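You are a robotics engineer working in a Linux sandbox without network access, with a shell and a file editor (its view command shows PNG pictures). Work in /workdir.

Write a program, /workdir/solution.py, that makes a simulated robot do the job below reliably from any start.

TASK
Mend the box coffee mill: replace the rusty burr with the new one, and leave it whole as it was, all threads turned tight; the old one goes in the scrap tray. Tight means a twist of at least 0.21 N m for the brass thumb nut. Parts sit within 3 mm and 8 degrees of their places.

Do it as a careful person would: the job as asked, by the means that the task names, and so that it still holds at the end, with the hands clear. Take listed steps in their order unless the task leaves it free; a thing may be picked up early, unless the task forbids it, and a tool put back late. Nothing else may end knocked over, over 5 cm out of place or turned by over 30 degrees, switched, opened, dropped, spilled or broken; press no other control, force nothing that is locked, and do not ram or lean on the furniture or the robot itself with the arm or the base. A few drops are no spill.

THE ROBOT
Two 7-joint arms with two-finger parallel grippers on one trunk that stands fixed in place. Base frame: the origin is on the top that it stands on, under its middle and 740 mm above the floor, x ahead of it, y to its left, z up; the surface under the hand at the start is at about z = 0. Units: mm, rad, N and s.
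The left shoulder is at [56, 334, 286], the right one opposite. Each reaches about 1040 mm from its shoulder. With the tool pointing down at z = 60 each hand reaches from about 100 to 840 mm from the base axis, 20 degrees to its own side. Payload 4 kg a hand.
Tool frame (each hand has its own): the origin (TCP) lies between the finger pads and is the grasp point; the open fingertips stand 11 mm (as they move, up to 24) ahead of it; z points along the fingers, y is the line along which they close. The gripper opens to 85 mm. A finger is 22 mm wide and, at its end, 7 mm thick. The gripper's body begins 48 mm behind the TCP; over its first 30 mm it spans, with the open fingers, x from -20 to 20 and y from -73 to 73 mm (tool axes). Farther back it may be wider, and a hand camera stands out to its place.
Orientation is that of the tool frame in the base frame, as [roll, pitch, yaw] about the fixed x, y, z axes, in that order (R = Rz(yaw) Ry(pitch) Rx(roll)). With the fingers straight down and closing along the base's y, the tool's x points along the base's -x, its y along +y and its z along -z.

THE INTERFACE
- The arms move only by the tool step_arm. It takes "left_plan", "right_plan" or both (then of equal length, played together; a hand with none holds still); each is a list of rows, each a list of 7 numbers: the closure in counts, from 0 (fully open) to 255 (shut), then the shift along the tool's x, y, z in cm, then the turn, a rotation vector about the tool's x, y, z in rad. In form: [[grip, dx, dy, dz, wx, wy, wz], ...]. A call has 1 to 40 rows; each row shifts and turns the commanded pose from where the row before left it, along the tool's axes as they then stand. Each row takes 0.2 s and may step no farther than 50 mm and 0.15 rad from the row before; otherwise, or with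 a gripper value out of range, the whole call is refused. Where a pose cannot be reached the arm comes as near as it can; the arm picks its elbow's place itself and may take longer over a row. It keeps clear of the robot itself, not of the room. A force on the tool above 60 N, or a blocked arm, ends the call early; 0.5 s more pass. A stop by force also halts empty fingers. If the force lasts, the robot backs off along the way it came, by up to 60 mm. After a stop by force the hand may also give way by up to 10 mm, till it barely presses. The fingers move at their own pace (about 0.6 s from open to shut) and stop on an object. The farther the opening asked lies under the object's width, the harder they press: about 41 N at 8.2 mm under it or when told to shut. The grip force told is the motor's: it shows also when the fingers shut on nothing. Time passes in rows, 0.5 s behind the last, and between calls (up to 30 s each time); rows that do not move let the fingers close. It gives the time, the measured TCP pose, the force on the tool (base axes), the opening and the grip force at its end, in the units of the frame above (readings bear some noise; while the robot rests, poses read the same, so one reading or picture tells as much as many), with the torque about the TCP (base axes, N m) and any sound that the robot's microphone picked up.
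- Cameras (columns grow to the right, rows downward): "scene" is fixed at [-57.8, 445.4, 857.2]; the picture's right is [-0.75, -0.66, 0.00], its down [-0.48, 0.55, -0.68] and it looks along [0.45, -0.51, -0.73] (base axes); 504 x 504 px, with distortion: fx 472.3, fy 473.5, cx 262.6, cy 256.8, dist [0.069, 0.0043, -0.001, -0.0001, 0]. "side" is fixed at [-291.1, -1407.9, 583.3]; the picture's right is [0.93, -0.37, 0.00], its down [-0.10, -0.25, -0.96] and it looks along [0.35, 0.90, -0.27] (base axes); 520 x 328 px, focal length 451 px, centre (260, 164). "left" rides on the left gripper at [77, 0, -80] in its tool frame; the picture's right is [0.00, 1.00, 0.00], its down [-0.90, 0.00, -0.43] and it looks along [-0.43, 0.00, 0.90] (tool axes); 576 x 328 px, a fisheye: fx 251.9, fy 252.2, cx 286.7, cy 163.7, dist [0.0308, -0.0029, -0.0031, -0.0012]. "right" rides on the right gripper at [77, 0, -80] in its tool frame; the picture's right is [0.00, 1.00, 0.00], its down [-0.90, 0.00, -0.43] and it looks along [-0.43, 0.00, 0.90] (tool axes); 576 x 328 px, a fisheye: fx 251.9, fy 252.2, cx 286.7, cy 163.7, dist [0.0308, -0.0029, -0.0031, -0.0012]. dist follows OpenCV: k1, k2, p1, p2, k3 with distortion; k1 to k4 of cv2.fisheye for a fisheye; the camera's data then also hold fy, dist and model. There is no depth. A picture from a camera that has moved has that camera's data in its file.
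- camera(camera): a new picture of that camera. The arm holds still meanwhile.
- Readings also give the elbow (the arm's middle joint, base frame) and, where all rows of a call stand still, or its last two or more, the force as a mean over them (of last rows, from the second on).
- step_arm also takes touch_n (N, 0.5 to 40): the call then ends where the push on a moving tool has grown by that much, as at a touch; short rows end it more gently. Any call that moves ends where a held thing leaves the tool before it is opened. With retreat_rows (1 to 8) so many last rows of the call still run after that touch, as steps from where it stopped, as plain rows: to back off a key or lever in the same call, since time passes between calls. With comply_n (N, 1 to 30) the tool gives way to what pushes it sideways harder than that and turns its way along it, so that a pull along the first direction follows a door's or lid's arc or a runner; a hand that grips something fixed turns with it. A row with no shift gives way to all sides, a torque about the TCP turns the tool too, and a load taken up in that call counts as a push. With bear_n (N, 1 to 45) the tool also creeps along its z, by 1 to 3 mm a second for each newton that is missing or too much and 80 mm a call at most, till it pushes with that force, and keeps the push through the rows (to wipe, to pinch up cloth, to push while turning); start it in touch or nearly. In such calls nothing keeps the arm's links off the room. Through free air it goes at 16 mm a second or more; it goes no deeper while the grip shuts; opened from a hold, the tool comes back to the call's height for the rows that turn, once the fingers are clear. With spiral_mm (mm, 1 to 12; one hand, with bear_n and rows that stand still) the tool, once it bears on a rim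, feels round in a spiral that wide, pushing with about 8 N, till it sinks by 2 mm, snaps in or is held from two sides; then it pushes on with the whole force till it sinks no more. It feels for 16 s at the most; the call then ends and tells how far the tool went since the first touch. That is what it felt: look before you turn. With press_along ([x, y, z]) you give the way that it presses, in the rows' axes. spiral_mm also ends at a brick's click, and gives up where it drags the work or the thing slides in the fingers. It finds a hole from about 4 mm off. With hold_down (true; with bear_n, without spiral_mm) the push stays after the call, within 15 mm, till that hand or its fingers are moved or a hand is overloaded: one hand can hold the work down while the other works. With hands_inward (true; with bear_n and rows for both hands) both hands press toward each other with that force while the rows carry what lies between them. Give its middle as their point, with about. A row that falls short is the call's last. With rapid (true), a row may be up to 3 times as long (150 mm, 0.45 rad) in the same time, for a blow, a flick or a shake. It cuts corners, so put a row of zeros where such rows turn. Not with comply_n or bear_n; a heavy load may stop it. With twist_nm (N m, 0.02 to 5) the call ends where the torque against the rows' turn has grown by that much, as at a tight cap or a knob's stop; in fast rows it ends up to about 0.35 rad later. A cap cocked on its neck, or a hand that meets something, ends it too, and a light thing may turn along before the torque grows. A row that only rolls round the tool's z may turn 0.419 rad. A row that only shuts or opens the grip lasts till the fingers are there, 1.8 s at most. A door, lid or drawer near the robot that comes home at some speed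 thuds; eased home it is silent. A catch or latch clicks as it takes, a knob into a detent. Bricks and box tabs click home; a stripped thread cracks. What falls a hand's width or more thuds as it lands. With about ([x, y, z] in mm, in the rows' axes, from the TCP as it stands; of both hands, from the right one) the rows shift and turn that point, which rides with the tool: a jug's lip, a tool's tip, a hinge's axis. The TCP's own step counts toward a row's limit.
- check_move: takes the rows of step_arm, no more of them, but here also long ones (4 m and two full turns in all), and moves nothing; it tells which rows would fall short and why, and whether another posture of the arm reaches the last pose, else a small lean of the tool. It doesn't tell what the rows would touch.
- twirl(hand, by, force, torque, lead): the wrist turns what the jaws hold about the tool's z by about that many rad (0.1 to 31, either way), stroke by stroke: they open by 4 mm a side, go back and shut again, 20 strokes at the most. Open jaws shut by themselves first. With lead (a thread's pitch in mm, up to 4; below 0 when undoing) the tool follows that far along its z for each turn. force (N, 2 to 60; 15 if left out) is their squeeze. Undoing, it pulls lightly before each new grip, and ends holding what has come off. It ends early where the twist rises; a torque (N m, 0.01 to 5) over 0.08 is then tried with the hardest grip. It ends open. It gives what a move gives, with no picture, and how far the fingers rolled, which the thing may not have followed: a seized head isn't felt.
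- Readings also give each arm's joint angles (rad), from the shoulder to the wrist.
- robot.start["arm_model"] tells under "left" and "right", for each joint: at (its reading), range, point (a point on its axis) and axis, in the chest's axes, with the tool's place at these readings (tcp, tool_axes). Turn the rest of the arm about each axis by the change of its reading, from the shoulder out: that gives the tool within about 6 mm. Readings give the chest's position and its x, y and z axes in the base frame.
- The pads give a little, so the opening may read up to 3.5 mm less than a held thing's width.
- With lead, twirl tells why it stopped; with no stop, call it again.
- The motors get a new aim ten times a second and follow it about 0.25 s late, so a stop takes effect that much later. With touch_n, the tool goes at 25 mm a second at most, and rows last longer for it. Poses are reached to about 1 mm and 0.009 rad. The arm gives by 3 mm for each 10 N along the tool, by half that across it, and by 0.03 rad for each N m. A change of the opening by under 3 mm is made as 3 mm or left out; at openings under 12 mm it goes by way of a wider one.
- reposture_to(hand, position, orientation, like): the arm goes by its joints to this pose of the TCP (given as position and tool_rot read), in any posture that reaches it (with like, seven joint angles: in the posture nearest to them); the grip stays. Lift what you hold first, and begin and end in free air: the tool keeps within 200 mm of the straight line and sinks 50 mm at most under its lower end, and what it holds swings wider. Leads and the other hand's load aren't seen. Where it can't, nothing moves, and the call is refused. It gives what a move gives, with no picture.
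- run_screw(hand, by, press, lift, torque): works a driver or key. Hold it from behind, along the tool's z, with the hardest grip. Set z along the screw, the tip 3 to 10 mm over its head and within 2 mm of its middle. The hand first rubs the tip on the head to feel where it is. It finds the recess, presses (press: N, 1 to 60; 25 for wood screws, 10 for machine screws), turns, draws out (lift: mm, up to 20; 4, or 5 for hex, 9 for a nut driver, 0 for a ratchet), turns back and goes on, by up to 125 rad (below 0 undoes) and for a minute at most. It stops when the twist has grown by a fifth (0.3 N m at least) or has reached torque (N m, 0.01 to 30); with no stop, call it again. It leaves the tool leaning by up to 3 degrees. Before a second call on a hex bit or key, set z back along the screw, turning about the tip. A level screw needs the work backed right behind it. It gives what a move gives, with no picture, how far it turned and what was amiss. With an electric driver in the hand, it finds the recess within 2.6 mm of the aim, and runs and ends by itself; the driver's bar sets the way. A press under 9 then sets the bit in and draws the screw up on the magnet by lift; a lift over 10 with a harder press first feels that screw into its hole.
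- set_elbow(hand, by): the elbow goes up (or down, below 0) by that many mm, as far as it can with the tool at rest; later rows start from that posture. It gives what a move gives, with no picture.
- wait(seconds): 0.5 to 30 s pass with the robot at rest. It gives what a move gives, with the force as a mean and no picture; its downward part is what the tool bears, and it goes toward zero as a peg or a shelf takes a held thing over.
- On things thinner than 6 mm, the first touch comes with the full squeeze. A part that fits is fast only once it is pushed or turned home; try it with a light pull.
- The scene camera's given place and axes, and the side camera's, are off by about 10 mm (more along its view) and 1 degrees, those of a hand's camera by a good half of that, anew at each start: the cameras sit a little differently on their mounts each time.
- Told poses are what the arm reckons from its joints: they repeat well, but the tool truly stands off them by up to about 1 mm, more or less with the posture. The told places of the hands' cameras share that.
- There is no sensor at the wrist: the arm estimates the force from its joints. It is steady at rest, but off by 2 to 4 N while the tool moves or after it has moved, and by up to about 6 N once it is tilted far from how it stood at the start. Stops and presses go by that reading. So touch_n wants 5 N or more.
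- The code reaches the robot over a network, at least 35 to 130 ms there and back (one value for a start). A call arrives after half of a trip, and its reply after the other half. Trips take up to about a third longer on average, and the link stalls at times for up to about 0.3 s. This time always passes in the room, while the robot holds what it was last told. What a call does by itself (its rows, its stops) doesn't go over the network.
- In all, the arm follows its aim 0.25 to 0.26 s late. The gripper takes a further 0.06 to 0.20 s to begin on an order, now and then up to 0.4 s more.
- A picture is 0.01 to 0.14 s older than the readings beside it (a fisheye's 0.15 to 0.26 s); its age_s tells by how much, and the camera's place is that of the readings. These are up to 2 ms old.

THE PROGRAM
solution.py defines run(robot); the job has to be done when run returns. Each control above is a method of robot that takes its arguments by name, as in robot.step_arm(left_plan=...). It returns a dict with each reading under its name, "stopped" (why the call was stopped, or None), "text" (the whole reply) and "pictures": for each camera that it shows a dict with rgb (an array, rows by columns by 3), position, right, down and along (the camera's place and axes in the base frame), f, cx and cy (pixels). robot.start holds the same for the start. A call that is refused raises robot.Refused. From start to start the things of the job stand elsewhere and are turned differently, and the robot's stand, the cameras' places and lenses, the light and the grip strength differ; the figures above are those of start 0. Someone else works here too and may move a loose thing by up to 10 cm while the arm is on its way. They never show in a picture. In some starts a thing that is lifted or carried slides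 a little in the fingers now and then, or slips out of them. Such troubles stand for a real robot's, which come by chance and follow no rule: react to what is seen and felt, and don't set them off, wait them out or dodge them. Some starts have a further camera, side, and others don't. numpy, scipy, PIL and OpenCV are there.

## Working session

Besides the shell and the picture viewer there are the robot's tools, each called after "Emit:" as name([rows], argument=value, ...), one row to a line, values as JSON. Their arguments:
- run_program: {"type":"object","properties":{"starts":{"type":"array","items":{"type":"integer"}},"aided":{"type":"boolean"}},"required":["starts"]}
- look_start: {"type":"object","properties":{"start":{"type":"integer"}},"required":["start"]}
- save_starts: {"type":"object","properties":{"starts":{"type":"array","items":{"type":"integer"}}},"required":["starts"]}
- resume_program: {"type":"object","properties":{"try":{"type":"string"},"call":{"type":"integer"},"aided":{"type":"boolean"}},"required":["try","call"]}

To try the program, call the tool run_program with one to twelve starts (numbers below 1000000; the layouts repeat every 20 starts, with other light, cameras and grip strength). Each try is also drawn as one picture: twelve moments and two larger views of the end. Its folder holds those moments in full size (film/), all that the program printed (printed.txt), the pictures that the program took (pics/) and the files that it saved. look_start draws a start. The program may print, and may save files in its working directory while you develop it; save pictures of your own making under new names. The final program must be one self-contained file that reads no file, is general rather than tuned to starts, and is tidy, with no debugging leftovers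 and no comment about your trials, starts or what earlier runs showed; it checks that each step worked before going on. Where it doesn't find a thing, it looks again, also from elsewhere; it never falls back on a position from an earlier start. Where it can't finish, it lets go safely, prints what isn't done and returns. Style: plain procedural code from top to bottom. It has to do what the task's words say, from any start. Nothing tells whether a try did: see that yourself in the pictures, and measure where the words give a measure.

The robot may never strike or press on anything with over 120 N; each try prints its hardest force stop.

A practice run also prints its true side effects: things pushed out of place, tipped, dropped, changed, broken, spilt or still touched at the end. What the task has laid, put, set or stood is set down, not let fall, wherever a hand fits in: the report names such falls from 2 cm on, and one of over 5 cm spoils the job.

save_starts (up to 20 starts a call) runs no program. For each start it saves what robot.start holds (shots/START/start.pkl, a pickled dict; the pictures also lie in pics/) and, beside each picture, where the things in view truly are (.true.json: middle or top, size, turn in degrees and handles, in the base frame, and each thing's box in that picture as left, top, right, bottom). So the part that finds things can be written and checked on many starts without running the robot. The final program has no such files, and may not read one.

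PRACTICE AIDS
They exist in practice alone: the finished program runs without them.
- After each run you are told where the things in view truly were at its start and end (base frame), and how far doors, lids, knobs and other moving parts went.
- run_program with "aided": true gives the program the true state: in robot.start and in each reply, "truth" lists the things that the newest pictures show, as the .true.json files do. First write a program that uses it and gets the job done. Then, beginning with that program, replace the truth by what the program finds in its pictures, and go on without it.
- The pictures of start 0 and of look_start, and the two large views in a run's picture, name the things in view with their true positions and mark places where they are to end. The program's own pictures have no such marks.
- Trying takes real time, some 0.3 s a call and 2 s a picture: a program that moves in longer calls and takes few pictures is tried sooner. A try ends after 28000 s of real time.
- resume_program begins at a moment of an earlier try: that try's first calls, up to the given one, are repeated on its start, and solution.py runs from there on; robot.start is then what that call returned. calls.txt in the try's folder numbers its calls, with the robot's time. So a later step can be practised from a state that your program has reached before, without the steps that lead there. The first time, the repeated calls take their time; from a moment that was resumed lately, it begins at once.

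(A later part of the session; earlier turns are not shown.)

```bash
cd /workdir && cat t16.py && cat vlib.py && cat ed.py && cat build.sh && cat src/tail.py && cat src/slips.py
```

```text
import vlib
from vlib import *
from dry import settool
def refit(run,idx,name,point,grip=True):
    L=pickle.load(open(f'runs/{run}/log.pkl','rb'))
    vs=[view_of(L[i]) for i in idx]; point=np.array(point,float); t=time.time()
    vlib.look_round=lambda p:vs
    r=examine(name,point); tr=L[idx[-1]]['truth'].get(TRUE[name],{})
    print(run,name,round(r[0]),round(r[1],2),placed(r[2],MIDDLES[name]) if r[2] else None,tilt_of(r[2]) if r[2] else None,'true',tr.get('centre'),tr.get('tilt'),'%.0fs'%(time.time()-t),flush=True)
    if r[2] and grip:
        S['at'][name]=r[2]; t=time.time(); g=choose_grip(name,1.0,[]) or choose_grip(name,-0.8,[]); print('  grip',g,'%.0fs'%(time.time()-t),flush=True)
        if g:
            settool(*g[0]); S['read']['right_width']=g[1]; take_hold(name); l=righting_lean(name,S['grasp'],g[1]); t=time.time()
            print('  lean',l,free_spot(S['yaw'],l[0],[]),'%.0fs'%(time.time()-t),flush=True)
if __name__=='__main__':
  refit('027_start6',(20,21,22),'crank',[265.8,180.2,103])
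  refit('027_start26',(28,29,30),'new burr',[425.6,149.3,25])
  refit('027_start26',(38,39,40),'new burr',[391.5,57,25])
  refit('027_start26',(42,43),'new burr',[450,204,15],False)
  refit('026_start9',(25,26,27),'nut',[266.4,180.8,103])
  refit('026_start2',(55,56,57),'new burr',[378.9,-17.6,25])
import pickle,sys,glob,time
exec(open('/workdir/src/main.py').read())
np.set_printoptions(precision=2,suppress=True,linewidth=200)
from PIL import Image, ImageDraw
TRUE={'mill':'box mill body','tray':'scrap tray','old burr':'rusty burr','new burr':'new burr','ring':'grinding ring','hopper':'brass hopper','sleeve':'spacer sleeve','crank':'crank handle','nut':'brass thumb nut'}
def true_poses(T):
    out={}
    for n,t in TRUE.items():
        if t not in T or T[t]['tilt']>10: continue
        t=T[t]; c=np.array(t['centre'],float); c[2]-=t['size'][2]/2; R=turn('z',t['yaw'])
        if n=='crank': c-=14*R[:,0]
        if n=='hopper': R=turn('z',t['yaw']-90)
        out[n]=(c,R)
    return out
def view_of(l):
    if 'state' in l: S.update(pickle.loads(pickle.dumps(l['state'])))
    S['read']={'right_position':l['pose'][0],'right_tool_rot':Rotation.from_matrix(l['pose'][1]).as_euler('xyz'),'right_width':l['width']}
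    return make_view(l['pic'],l['pose'],l['width'])
def overlay(l,view,poses,scale=3,box=None,mask=False,text=None):
    rgb=l['pic']['rgb'].copy()
    if mask: rgb[view['clear']<0.5]//=2; rgb[view['clear']<0.5,2]+=60
    im=Image.fromarray(rgb); im=im.resize((int(im.width*scale),int(im.height*scale)),Image.BICUBIC); d=ImageDraw.Draw(im)
    for n,p in poses.items():
        pts,_=visible_edges(SHAPES[n],p,eye_of(view),[(SHAPES[k],q) for k,q in poses.items() if k!=n])
        for u,v in (project(view,pts@p[1].T+p[0])+0.5)*scale-0.5: d.rectangle([u-0.5,v-0.5,u+0.6,v+0.6] if scale>2 else [u,v,u,v],fill=(255,0,255))
    if box: im=im.crop([b*scale for b in box])
    if text: ImageDraw.Draw(im).text((2,2),text,fill=(255,255,0))
    return im
def sheet(ims,cols,out='/tmp/a.png'):
    w=max(i.width for i in ims);h=max(i.height for i in ims)
    W=Image.new('RGB',(w*cols,h*((len(ims)+cols-1)//cols)))
    for k,i in enumerate(ims): W.paste(i,((k%cols)*w,(k//cols)*h))
    W.save(out)
def fresh():
    S.update(mount=np.zeros(6),at={},held=None,astray=[],shunned=[],headings={},seats={n:p['seat'] for n,p in PARTS.items()},stack=['old burr','ring','hopper','sleeve','crank','nut'],far_edge=440)
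fresh()
p1,p2,p3,p4,p4b,p5=['/workdir/src/'+n+'.py' for n in ('p1_shapes','p2_pictures','p3_arm','p4_find','p4b_lost','p5_job')]
def sub(f,a,b):
    s=open(f).read(); assert s.count(a)==1,(f,a,s.count(a)); open(f,'w').write(s.replace(a,b))
def between(f,a,z,b):
    s=open(f).read(); assert s.count(a)==1,(f,a,s.count(a)); i=s.index(a); j=s.index(z,i+len(a)); open(f,'w').write(s[:i]+b+s[j:])
#!/bin/bash
cd /workdir/src; cat p1_shapes.py p2_pictures.py p3_arm.py p4_find.py p4b_lost.py p5_job.py > main.py
if [ "$1" = final ]; then cp main.py ../solution.py; else cat main.py tail.py $1 > ../solution.py; fi
python -m pyflakes main.py 2>/dev/null; python -c "import ast;ast.parse(open('../solution.py').read())"; wc -l ../solution.py


# ================= DEBUG TAIL =================
import pickle, time, traceback, functools
np.set_printoptions(precision=1, suppress=True, linewidth=200)
TRUE={'mill':'box mill body','tray':'scrap tray','old burr':'rusty burr','new burr':'new burr','ring':'grinding ring','hopper':'brass hopper','sleeve':'spacer sleeve','crank':'crank handle','nut':'brass thumb nut'}
LOG=[]; TEXT=[]; T={}; STACK=[]; T0=time.time()
def note(*a, loud=False):
    line='[%.0f|%d] '%(S['read']['clock'],len(LOG)-1)+' '.join(str(np.round(x,2)) if isinstance(x,(float,np.floating)) else str(x) for x in a); TEXT.append(line)
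    if loud: print(line[:170])
def true_foot(n):
    t=T.get(TRUE[n])
    if t is None: return None
    c=np.array(t['centre'],float); c[2]-=t['size'][2]/2
    if n=='crank': c-=14*turn('z',t['yaw'])[:,0]
    return c
def err(n,pose):
    t=T.get(TRUE[n])
    if t is None or pose is None: return '' if pose is None else '%s tilt %.0f h %.0f'%(pose[0],tilt_of(pose),heading(pose[1][:,0]))
    return 'err %s tilt %.0f/%.0f h %.0f/%.0f'%(pose[0]-true_foot(n),tilt_of(pose),t['tilt'],heading(pose[1][:,0]),t['yaw'])
def look():
    r=S['robot'].camera(camera='right'); pic=r['pictures']['right']
    now={t['name']:t for t in r.get('truth') or []}; T.update(now)
    LOG.append(dict(tag='/'.join(STACK[-2:]),cam='right',pic=pic,pose=tool_pose(),width=S['read']['right_width'],truth=now,clock=S['read']['clock'],
        state=pickle.loads(pickle.dumps({k:v for k,v in S.items() if k not in('robot','read','overviews')}))))
    return make_view(pic,tool_pose(),S['read']['right_width'])
def traced(name,after=None,loud=False):
    f=globals()[name]
    @functools.wraps(f)
    def g(*a,**k):
        label=name+' '+' '.join(x for x in a if isinstance(x,str)); STACK.append(label) if after is None else None
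        if after is None: note('>',label,loud=loud)
        try: r=f(*a,**k)
        finally:
            if after is None: STACK.pop()
        if after:
            x=after(r,*a)
            if len(x): note(label,*x,loud=name=='is_tight')
        elif r is not None: note('<',label,len(r) if isinstance(r,list) else r)
        return r
    globals()[name]=g
for n in ('survey','unscrew_nut','approach','pick_up','set_aside','scrap','slide_on','line_up','start_nut','tighten_nut','final_check'): traced(n)
for n in ('recover','rescue','seek'): traced(n,loud=True)
for n in ('hunt','untwist','look_round','touch_down','stand_up'): traced(n)
traced('recognise',lambda r,v,n,*a:(r,likeness(v,SHAPES[n],S['at'][n],things(n)) if r else '',err(n,S['at'].get(n))))
traced('fit_anyhow',lambda r,v,n,p,*a:(p,r[0],r[1],placed(r[2],MIDDLES[n]) if r[2] else '','tilt %.0f h %.0f'%(tilt_of(r[2]),heading(r[2][1][:,2])) if r[2] else '','true',[T.get(TRUE[n],{}).get(k) for k in ('centre','tilt')]))
traced('choose_grip',lambda r,n,l,b:(l,None if r is None else (r[0][0],int(r[0][1]),*r[0][2:],*r[1:])))
traced('changes',lambda r,v,b:(np.array(r)[:6,:2].round().tolist() if r else [],))
traced('in_the_way',lambda r,n:(r,))
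traced('descend',lambda r,p:(r,tool_pose()[0]-p,S['read']['right_contact_force']))
traced('is_tight',lambda r,t,d:(r,np.round(np.array(t)*100).astype(int).tolist()) if d else ())
traced('check_mill',lambda r,v:(r,likeness(v,stack_shape(),S['at']['mill'],in_hand()),err('mill',S['at']['mill'])))
traced('check_on_shaft',lambda r,v,n,*a:(r,likeness(v,SHAPES[n],S['at'][n],things(n)) if n in S['at'] else '',err(n,S['at'].get(n))))
traced('check_grasp',lambda r,v:(r,likeness(v,SHAPES[S['held']],held_pose()),'off',tool_pose()[1]@(S['grasp'][0]-foot_offset(S['held'])),err(S['held'],held_pose())))
traced('calibrate',lambda r,v:(r,S['mount'][:3],np.degrees(S['mount'][3:])*10,err('mill',S['at']['mill'])))
traced('spot_tray',lambda r,v:(r,err('tray',S['at'].get('tray'))))
traced('strangers',lambda r,v:(np.array(r)[:6,:2].round().tolist() if r else [],))
traced('lower',lambda r,p,f:(r,S['read']['right_contact_force'],'xy',(held_pose()[0]-p)[:2]))
traced('seize',lambda r,n,*a:(r,S['read']['right_width'],S['read']['right_finger_force'],S['read']['right_contact_force'],'yaw',round(S['yaw'])))
traced('bear',lambda r,d:(d,r,S['read']['right_contact_force']))
traced('roll',lambda r,a:(a,r,'z',tool_pose()[0][2]-31,S['read']['right_contact_force'],S['read']['right_torque'],S['read']['right_joint angles'][6]))
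traced('free_spot',lambda r,*a:(r[0],r[1]))
traced('travel',lambda r,p,y,l:(p,round(y),round(l),'J',np.array(S['read']['right_joint angles'])))
_send=send
def send(rows,**k):
    try: return _send(rows,**k)
    finally:
        r=S['read']; notes=[l for l in r['text'].split('\n') if not l.startswith(('left','right_','chest','clock','right joints')) and 'changed by as much' not in l]
        if notes: note('NOTE',notes,r['right_position'],r['right_width'],r['right_contact_force'],loud='torque grew' not in str(notes) and sum('NOTE' in t for t in TEXT)<6)
_run=run
def run(robot):
    T.update({t['name']:t for t in robot.start.get('truth') or []})
    try: _run(robot)
    except Exception: traceback.print_exc(); TEXT.append(traceback.format_exc())
    finally:
        note('end real %.0f'%(time.time()-T0),loud=True)
        pickle.dump(LOG,open('log.pkl','wb')); open('trace.txt','w').write('\n'.join(TEXT)+'\n')

# ======== practice harness: let parts fall while they are carried, to exercise the recovery
MENU=[('out','nut')]*4+[('in','nut')]*4+[('out','crank')]*2+[('in','crank')]*3+[('off','crank')]*3+[('out','old burr')]*2+[('in','new burr')]*2+[('off','old burr'),('out','sleeve'),('in','ring'),('in','hopper')]
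COUNT=3; SEED=1
RNG={}
_send2=send
def send(rows,**k):
    n=S['held']
    if 'r' not in RNG:
        rng=RNG['r']=np.random.default_rng(int(abs(sum(S['robot'].start['left_position']))*10)+SEED)
        RNG['todo']=[MENU[i] for i in rng.choice(len(MENU),COUNT,replace=False)]; note('TODO',RNG['todo'],loud=True)
    rng=RNG['r']
    if n and 'mill' in S['at'] and 'recover' not in ' '.join(STACK):
        (p,a),rs=S['aim'],[]; z0=p[2]
        r0=apart(held_pose((p,a))[0],S['at']['mill'][0])
        for row in rows:
            p,a=p+a@row[:3]*10,a@Rotation.from_rotvec(row[3:]).as_matrix(); rs.append(apart(held_pose((p,a))[0],S['at']['mill'][0]))
        way=('off' if r0<10 and p[2]>z0+25 else None) if k else 'out' if r0<10 and rs[-1]>85 else 'in' if r0>85 and rs[-1]<65 else None
        if (way,n) in RNG['todo']:
            RNG['todo'].remove((way,n)); want=rng.uniform(5,130)
            i=int(rng.uniform(0.4,1)*(len(rows)-2)) if way=='off' else max(int(np.argmin(abs(np.array(rs)-want)))-1,0)
            c=int(round((85.2-S['opening'])*3)); o=int(max(0,round((85.2-S['held_width']-25)*3)))
            plan=[[c if j<i else o,*map(float,row)] for j,row in enumerate(rows[:i+3])]
            S['read']=S['robot'].step_arm(right_plan=plan)
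            S['aim'],S['fixes']=tool_pose(),0
            S['yaw']+=wrap(heading(S['aim'][1][:,1])-90-S['yaw']); S['lean']=np.degrees(np.arctan2(S['aim'][1][2,0],-S['aim'][1][2,2]))
            S['at'][n],S['held']=held_pose(),None; S['opening']=85
            S['robot'].wait(seconds=2)
            for t in S['robot'].camera(camera='scene').get('truth') or []:
                if t['name']==TRUE[n]: T[t['name']]=t; note('FELL',n,way,'r %.0f'%want,np.array(t['centre'])-at_height(S['at']['mill'][0],0),'tilt',t['tilt'],loud=True); raise Slipped()
            note('FELL',n,way,'r %.0f'%want,'unseen',loud=True)
            raise Slipped()
    return _send2(rows,**k)
_print=print
def print(*a):
    if any(w in str(a[0]) for w in ('slipped out','> re','is_tight','> seek','NOTE')): return
    _print(*a)
```

```bash
cd /workdir && cat src/p1_shapes.py src/p2_pictures.py
```

```text
"""Replace the rusty burr of the box coffee mill, with the right arm and its hand camera.

Lengths are in mm, angles in degrees unless they say otherwise. A pose is (position, rotation matrix).
Each thing has a small solid model, which is matched to the edges in the pictures and keeps the hand off it.
"""
from functools import lru_cache
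from itertools import product

import cv2
import numpy as np
from scipy.optimize import least_squares
from scipy.spatial.transform import Rotation

UP = np.array([0.0, 0.0, 1.0])
BOARD_TOP = 8.0
TRAY_FLOOR = 12.0
SHAFT_TOP = 160.0
AHEAD = np.array([310.0, -20.0, 0.0])  # the middle of the arm's working room, from where it looks round

# What the program knows as it goes:
#   robot, read        the robot and its last reply
#   aim, yaw, lean     the commanded pose of the tool; fixes counts the readings averaged into it
#   opening            the opening asked of the fingers
#   held, held_width   the part in the fingers and its width; grasp is its pose in the tool frame
#   at                 the pose of the foot of each thing that isn't held
#   stack              the parts on the shaft, from below; seats and headings tell how they belong there
#   astray, shunned    the parts being searched for, and the places to keep free meanwhile
#   mount              the correction of the hand camera's place and axes
#   board, board_edge  the board's outline and far end; the hand stays before far_edge
#   overviews          the first pictures from high up
#   first_yaw, strokes where a stroke on the nut begins, and how many it took to come off
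S = {}


# ---------------------------------------------------------------- shapes

def turn(axis, degrees):
    return Rotation.from_euler(axis, degrees, degrees=True).as_matrix()


def heading(direction):
    return np.degrees(np.arctan2(direction[1], direction[0]))


def tilt_of(pose):
    return np.degrees(np.arccos(np.clip(pose[1][2, 2], -1, 1)))


def wrap(angle, period=360.0):
    return (angle + period / 2) % period - period / 2


def apart(a, b):
    return np.hypot(a[0] - b[0], a[1] - b[1])


def at_height(point, z):
    return np.array([point[0], point[1], z], float)


def placed(pose, points):
    return points @ pose[1].T + pose[0]


def lathe(profile, x=0.0):
    """A solid of revolution about an upright axis at x, from its closed outline of (radius, height)."""
    profile = np.array(profile, float)
    outline = np.where(profile[:, :1] == 0, profile - [30, 0], profile)
    mask = np.zeros((int(profile[:, 1].max() + 70) * 4, int(profile[:, 0].max() + 70) * 4), np.uint8)
    cv2.fillPoly(mask, [np.round((outline + 30) * 4).astype(np.int32)], 1)
    depth = cv2.distanceTransform(1 - mask, cv2.DIST_L2, 5) - cv2.distanceTransform(mask, cv2.DIST_L2, 5)
    return {'profile': profile, 'depth': depth / 4, 'pose': (np.array([x, 0, 0]), np.eye(3))}


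def block(xs, ys, zs, yaw=0.0):
    low, high = np.array([xs, ys, zs], float).T
    return {'half': abs(high - low) / 2, 'pose': (turn('z', yaw) @ (low + high) / 2, turn('z', yaw))}


BURR = [lathe([(4.5, 0), (17.6, 0), (11.2, 24), (4.7, 24)])]
SHAPES = {
    'mill': [block((-62, 62), (-62, 62), (0, 8)), block((-50, 50), (-50, 50), (8, 56)),
             lathe([(0, 56), (36, 56), (36, 58), (0, 58)]), lathe([(0, 58), (3.9, 58), (3.9, 152), (0, 152)])],
    'tray': [block((-55, 55), (side * 42, side * 44.5), (0, 23.5)) for side in (-1, 1)]
            + [block((side * 52, side * 55), (-42, 42), (0, 23.5)) for side in (-1, 1)],
    'old burr': BURR,
    'new burr': BURR,
    'ring': [lathe([(21, 0), (28, 0), (28, 26), (12.2, 26)])],
    'hopper': [lathe([(25.2, 0), (28, 0), (33.5, 8), (37.2, 18), (39.3, 28), (40, 36),
                      (36.8, 36), (36.2, 28), (34, 18), (30.3, 8)]),
               lathe([(5, 0), (9.4, 0), (9.4, 10), (5, 10)])]
              + [block((9.4, 25), (-1.6, 1.6), (0, 3), yaw) for yaw in (0, 120, 240)],
    'sleeve': [lathe([(4.6, 0), (10, 0), (10, 32), (4.6, 32)])],
    'crank': [lathe([(4.3, 0), (11, 0), (11, 14), (4.3, 14)]), lathe([(0, 0), (12, 0), (12, 18), (0, 18)], -33),
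              block((9, 70), (-6, 6), (1, 5)), block((-23, -9), (-6, 6), (1, 5)),
              lathe([(0, 5), (6.5, 5), (10.3, 25.5), (6.2, 30), (0, 30)], 63.7)],
    'nut': [lathe([(4.5, 0), (13.6, 0), (13.6, 17.3), (0, 17.3), (0, 14), (4.5, 14)])],
}


def distance(shape, pose, points):
    """How far the points lie outside the shape at this pose; below 0 inside."""
    points, nearest = (points - pose[0]) @ pose[1], np.inf
    for solid in shape:
        local = (points - solid['pose'][0]) @ solid['pose'][1]
        if 'half' in solid:
            over = abs(local) - solid['half']
            gap = np.linalg.norm(np.maximum(over, 0), axis=-1) + np.minimum(over.max(axis=-1), 0)
        else:
            rows, columns = solid['depth'].shape
            row = np.clip((local[..., 2] + 30) * 4 + 0.5, 0, rows - 1).astype(int)
            column = np.minimum((np.hypot(local[..., 0], local[..., 1]) + 30) * 4 + 0.5, columns - 1).astype(int)
            gap = solid['depth'][row, column]
        nearest = np.minimum(nearest, gap)
    return nearest


def line(start, end, spacing):
    length = np.linalg.norm(end - start)
    count = max(1, int(length / spacing))
    points = start + np.outer((np.arange(count) + 0.5) / count, end - start)
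    return np.hstack([points, np.tile((end - start) / length, (count, 1))])


def lathe_edges(profile, eye, spacing):
    """The sharp circles of a solid of revolution and its outline as seen from the eye."""
    edges = []
    for before, (r, z), after in zip(np.roll(profile, 1, axis=0), profile, np.roll(profile, -1, axis=0)):
        if r == 0:
            continue
        back, on = [r, z] - before, after - [r, z]
        a = np.linspace(0, 2 * np.pi, max(12, int(2 * np.pi * r / spacing)), endpoint=False)
        circle = np.stack([r * np.cos(a), r * np.sin(a), z + 0 * a, -np.sin(a), np.cos(a), 0 * a], axis=1)
        outward = eye[0] * np.cos(a) + eye[1] * np.sin(a) - r
        facing = [side[1] * outward - side[0] * (eye[2] - z) for side in (back, on)]
        sharp = back @ on < 0.8 * np.linalg.norm(back) * np.linalg.norm(on)
        edges.append(circle[sharp | (facing[0] * facing[1] < 0)])
        cosine = (r + on[0] / on[1] * (eye[2] - z)) / (np.hypot(eye[0], eye[1]) + 1e-6) if abs(on[1]) > 3 else 1
        for side in (-1, 1) if abs(cosine) < 1 else ():
            out = turn('z', heading(eye) + side * np.degrees(np.arccos(cosine)))[:, 0]
            edges.append(line(r * out + z * UP, after[0] * out + after[1] * UP, spacing))
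    return edges


def all_edges(shape, eye=1000 * UP, spacing=4.0):
    """Points along a shape's edges and their directions, in its own frame."""
    points, directions = [], []
    for solid in shape:
        if 'half' in solid:
            edges = [line(solid['half'] * np.roll([-1, a, b], axis), solid['half'] * np.roll([1, a, b], axis), spacing)
                     for axis in range(3) for a in (-1, 1) for b in (-1, 1)]
        else:
            edges = lathe_edges(solid['profile'], (eye - solid['pose'][0]) @ solid['pose'][1], spacing)
        edges = np.vstack(edges)
        points.append(placed(solid['pose'], edges[:, :3]))
        directions.append(edges[:, 3:] @ solid['pose'][1].T)
    return np.vstack(points), np.vstack(directions)


OUTLINES = {name: all_edges(shape)[0] for name, shape in SHAPES.items()}
MIDDLES = {name: (outline.min(axis=0) + outline.max(axis=0)) / 2 for name, outline in OUTLINES.items()}


def core_points(name):
    """Points well inside a thing, in its own frame."""
    ticks = [np.arange(low, high, 3.0) for low, high in zip(OUTLINES[name].min(axis=0), OUTLINES[name].max(axis=0))]
    points = np.stack(np.meshgrid(*ticks), axis=-1).reshape(-1, 3)
    return points[distance(SHAPES[name], (np.zeros(3), np.eye(3)), points) < -1.3]


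CORES = {name: core_points(name) for name in SHAPES}


def visible_edges(shape, pose, eye, others=(), spacing=2.0):
    """Those edges that neither the thing itself nor the others, given as (shape, pose), hide from the eye."""
    points, directions = all_edges(shape, (eye - pose[0]) @ pose[1], spacing)
    starts = placed(pose, points)
    rays = (eye - starts) / np.linalg.norm(eye - starts, axis=1, keepdims=True)
    free = np.ones(len(points), bool)
    for steps in np.split(np.r_[np.arange(0.0, 6, 0.5), np.arange(6, 60, 1.5), np.arange(60, 160, 3)], [4, 20]):
        for other, place in [(shape, pose), *others]:
            probes = starts[free, None] + steps[:, None] * rays[free, None]
            free[free] = distance(other, place, probes).min(axis=1) > -0.45
    return points[free], directions[free]


def fingertip(opening):
    """How far the fingertips stand ahead of the TCP."""
    return np.sqrt(57 ** 2 - (opening / 2 - 6) ** 2) - 33


def finger_shape(opening):
    """The fingers and their links at this opening, in the tool frame."""
    tip, inner = fingertip(opening), opening / 2
    return [block(xs, (side * ys[0], side * ys[1]), zs) for side in (-1, 1) for xs, ys, zs in (
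        ((-11, 11), (inner, inner + 7.5), (tip - 38, tip)),
        ((-8, 8), (inner + 7, inner + 13.5), (tip - 38, tip - 7)),
        ((-19, 19), (inner, inner + 34), (tip - 72, tip - 38)))]


HAND_BODY = [block((-20, 20), (-65, 65), (-80, -48)), block((-38, 38), (-55, 55), (-150, -80)),
             block((40, 100), (-22, 22), (-120, -65)), block((-48, 48), (-48, 48), (-350, -150))]


# ---------------------------------------------------------------- pictures

def mounted(view, mount):
    """The camera's true place and axes: the told ones, corrected by a shift and a turn (rad) of its mount."""
    return view['position'] + view['axes'] @ mount[:3], view['axes'] @ Rotation.from_rotvec(mount[3:]).as_matrix()


def eye_of(view):
    return mounted(view, S['mount'])[0]


def project(view, points, mount=None):
    eye, axes = mounted(view, S['mount'] if mount is None else mount)
    local = (points - eye) @ axes
    aside = np.hypot(local[..., 0], local[..., 1]) + 1e-9
    angle = np.minimum(np.arctan2(aside, local[..., 2]), 1.4)
    radius = angle * np.polyval([*view['dist'][::-1], 1], angle * angle)
    return local[..., :2] * (radius / aside)[..., None] * view['focal'] + view['centre']


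def unproject(view, pixels, z):
    """The points at height z that these pixels show."""
    eye, axes = mounted(view, S['mount'])
    flat = (pixels - view['centre']) / view['focal']
    radius = angle = np.linalg.norm(flat, axis=-1, keepdims=True) + 1e-9
    for _ in range(4):
        angle = radius / np.polyval([*view['dist'][::-1], 1], angle * angle)
    rays = np.concatenate([flat / radius * np.sin(angle), np.cos(angle)], axis=-1) @ axes.T
    return eye + rays * (z - eye[2]) / np.minimum(rays[..., 2:], -0.05)


def sample(image, pixels):
    flat = pixels.reshape(-1, 2).astype(np.float32)
    padded = np.vstack([flat, np.zeros((1000 - len(flat) % 1000, 2), np.float32)]).reshape(-1, 1000, 2)
    values = cv2.remap(image, padded, None, cv2.INTER_LINEAR, borderValue=0)
    return values.reshape(-1, *image.shape[2:])[:len(flat)].reshape(pixels.shape[:-1] + image.shape[2:])


def covered(view, shape, pose, margin):
    """The pixels that a shape covers, with a margin of so many pixels."""
    mask = np.zeros(view['pixels'].shape[:2], np.uint8)
    for solid in shape:
        corners = project(view, placed(pose, all_edges([solid])[0]))
        cv2.fillConvexPoly(mask, cv2.convexHull(corners.round().astype(np.int32)), 1)
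    return cv2.dilate(mask, np.ones((2 * margin + 1, 2 * margin + 1), np.uint8)) > 0


def edge_field(colours, blur):
    """Per pixel the colour gradient's doubled angle, as two numbers, and its square."""
    smooth = cv2.GaussianBlur(colours, (0, 0), blur)
    gx, gy = (cv2.Scharr(smooth, -1, *order, scale=blur / 32) for order in ((1, 0), (0, 1)))
    return np.dstack([(gx * gx - gy * gy).sum(axis=2), (2 * gx * gy).sum(axis=2), (gx * gx + gy * gy).sum(axis=2)])


def make_view(picture, tool, opening):
    """A picture with its camera, the pixels that the fingers leave clear, its tints beside the board's, its edges."""
    rgb = picture['rgb'].astype(np.float32)
    view = {'position': np.array(picture['position']), 'dist': list(picture['dist']),
            'axes': Rotation.from_matrix(np.array([picture[k] for k in ('right', 'down', 'along')]).T).as_matrix(),
            'focal': np.array([picture['f'], picture['fy']]), 'centre': np.array([picture['cx'], picture['cy']]),
            'pixels': np.dstack(np.meshgrid(np.arange(rgb.shape[1]), np.arange(rgb.shape[0])))}
    lit = np.linalg.norm((view['pixels'] - view['centre']) / view['focal'], axis=2) < 1.1
    lit[-26:] = False  # the palm may show at the lower edge
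    fingers = covered(view, finger_shape(opening), tool, 3 if S['mount'].any() else 20)
    view['clear'] = (lit & ~fingers).astype(np.float32)
    smooth = cv2.GaussianBlur(rgb, (0, 0), 1.0) + 6
    greenish = (smooth[..., 1] > 1.15 * smooth[..., 0]) & (smooth[..., 1] > 1.05 * smooth[..., 2])
    board = np.median(smooth[greenish], axis=0) if greenish.any() else np.array([90.0, 140, 100], np.float32)
    tint = np.log(smooth / board)
    view['redness'], view['blueness'] = tint[..., 0] - tint[..., 1], tint[..., 2] - tint[..., 1]
    view['green'] = (np.hypot(view['redness'], view['blueness']) < 0.22) & (tint[..., 1] > -1.0)
    colours = np.log(rgb + 0.15 * board[1])
    colours -= 0.5 * colours.mean(axis=2, keepdims=True)
    view['colours'] = cv2.GaussianBlur(colours, (0, 0), 1.0)
    view['fine'], view['coarse'] = edge_field(colours, 0.9), edge_field(colours, 2.0)
    return view


# ---------------------------------------------------------------- matching models to pictures

FAINT = 0.022 ** 2


def normals(view, points, directions):
    along = project(view, points + 0.2 * directions) - project(view, points - 0.2 * directions)
    return along[:, ::-1] * [1, -1] / (np.linalg.norm(along, axis=1, keepdims=True) + 1e-9)


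def across(field, normal):
    """How much more the colours change along the normal than across it."""
    nx, ny = normal[..., 0], normal[..., 1]
    return field[..., 0] * (nx * nx - ny * ny) + field[..., 1] * 2 * nx * ny


def agreement(view, points, directions, shifts=0.0, scale='fine'):
    """How many of the edge points lie on a like edge of the picture, and how many are in view, for each shift."""
    pixels = project(view, points + shifts)
    field, clear = sample(view[scale], pixels), sample(view['clear'], pixels)
    alike = across(field, normals(view, points, directions)) / (field[..., 2] + FAINT)
    return (alike * clear).sum(axis=-1), clear.sum(axis=-1)


def match(view, pose, edges, shifts=0.0, scale='fine'):
    """The share of a thing's edges that the picture shows, for each shift of its pose."""
    alike, in_view = agreement(view, placed(pose, edges[0]), edges[1] @ pose[1].T, shifts, scale)
    return alike / np.maximum(in_view, 0.5 * len(edges[0]) + 1)


def snap(view, points, directions, reach):
    """For each edge point the nearby picture edge: its pixel, its normal and a weight."""
    pixels, normal = project(view, points), normals(view, points, directions)
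    steps = np.arange(-reach - 0.5, reach + 0.6, 0.5)
    probes = pixels[:, None] + steps[:, None] * normal[:, None]
    strength = np.sqrt(np.maximum(across(sample(view['fine'], probes), normal[:, None]), 0))
    left, middle, right = strength[:, :-2], strength[:, 1:-1], strength[:, 2:]
    quality = (middle > left) * (middle >= right) * middle ** 2 / (middle ** 2 + 2 * FAINT)
    best = np.arange(len(points)), (quality / (1 + (steps[1:-1] / reach) ** 2)).argmax(axis=1)
    offset = steps[1:-1][best[1]] + 0.25 * (right - left)[best] / np.maximum((2 * middle - left - right)[best], 1e-6)
    weight = quality[best] * (sample(view['clear'], probes).min(axis=1) > 0.5)
    return pixels + np.clip(offset, -reach, reach)[:, None] * normal, normal, weight


def shifted(pose, change):
    """The pose moved by three lengths and turned about its own origin by three angles, along the base's axes."""
    return pose[0] + change[:3], Rotation.from_rotvec(np.radians(change[3:])).as_matrix() @ pose[1]


def refine(views, shape, pose, freedom, others=(), reaches=(3.0, 2.0, 1.5), hints=None):
    """Fit a pose to the views. Each row of freedom is a change of the pose that is about likely.

    Hints are the poses at which the single views seem to show the thing; with them the camera's mount is fitted too.
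    """
    freedom, start, told = np.array(freedom, float), pose, S['mount']
    amounts = np.zeros(len(freedom) + (6 if hints else 0))

    def unpack(values):
        mount = told + values[-6:] * [5, 5, 5, 0.01, 0.01, 0.01] if hints else told
        return shifted(start, values[:len(freedom)] @ freedom), mount

    def misses(values):
        now, mount = unpack(values)
        gaps = np.concatenate([weight * ((project(view, placed(now, points), mount) - pixels) * normal).sum(axis=1)
                               for view, (points, _), (pixels, normal, weight) in zip(views, edges, found)])
        return np.concatenate([gaps / (1 + (3 * gaps / reach) ** 2) ** 0.25, values])

    edges = [visible_edges(shape, pose, eye_of(view), others) for view in views]
    if max(len(points) for points, _ in edges) < 8:
        return pose
    seeming = hints or [pose] * len(views)
    for reach in reaches:
        found = [snap(view, placed(seen, points), directions @ seen[1].T, reach)
                 for view, seen, (points, directions) in zip(views, seeming, edges)]
        amounts = least_squares(misses, amounts, max_nfev=15, ftol=1e-4).x
        pose, S['mount'] = unpack(amounts)
        seeming = [pose] * len(views)
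    return pose


def likeness(view, shape, pose, others=()):
    edges = visible_edges(shape, pose, eye_of(view), others)
    return match(view, pose, edges) if len(edges[0]) >= 8 else 0.0


def search(view, shape, pose, radius, yaws=(0,), others=()):
    """The likeness and pose of the best match within a level radius of a pose, turned by any of the yaws."""
    step = np.linalg.norm(eye_of(view) - pose[0]) / 120
    ticks = np.arange(-(radius // step), radius // step + 1) * step
    shifts = np.array([[x, y, 0] for x in ticks for y in ticks if np.hypot(x, y) <= radius])
    tries = []
    for yaw in yaws:
        turned = pose[0], turn('z', yaw) @ pose[1]
        edges = visible_edges(shape, turned, eye_of(view), others, 2.5 * step)
        if len(edges[0]) >= 8:
            scores = match(view, turned, edges, shifts[:, None], 'coarse')
            tries.append((scores.max(), pose[0] + shifts[scores.argmax()], turned[1]))
    best = 0.0, pose
    for _, *rough in sorted(tries, key=lambda entry: -entry[0])[:3]:
        fitted = refine([view], shape, rough, np.diag([3, 3, 0.3, 0.1, 0.1, 5]), others, (4.0, 3.0, 2.0, 1.5))
        best = max(best, (likeness(view, shape, fitted, others), fitted), key=lambda entry: entry[0])
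    return best
```

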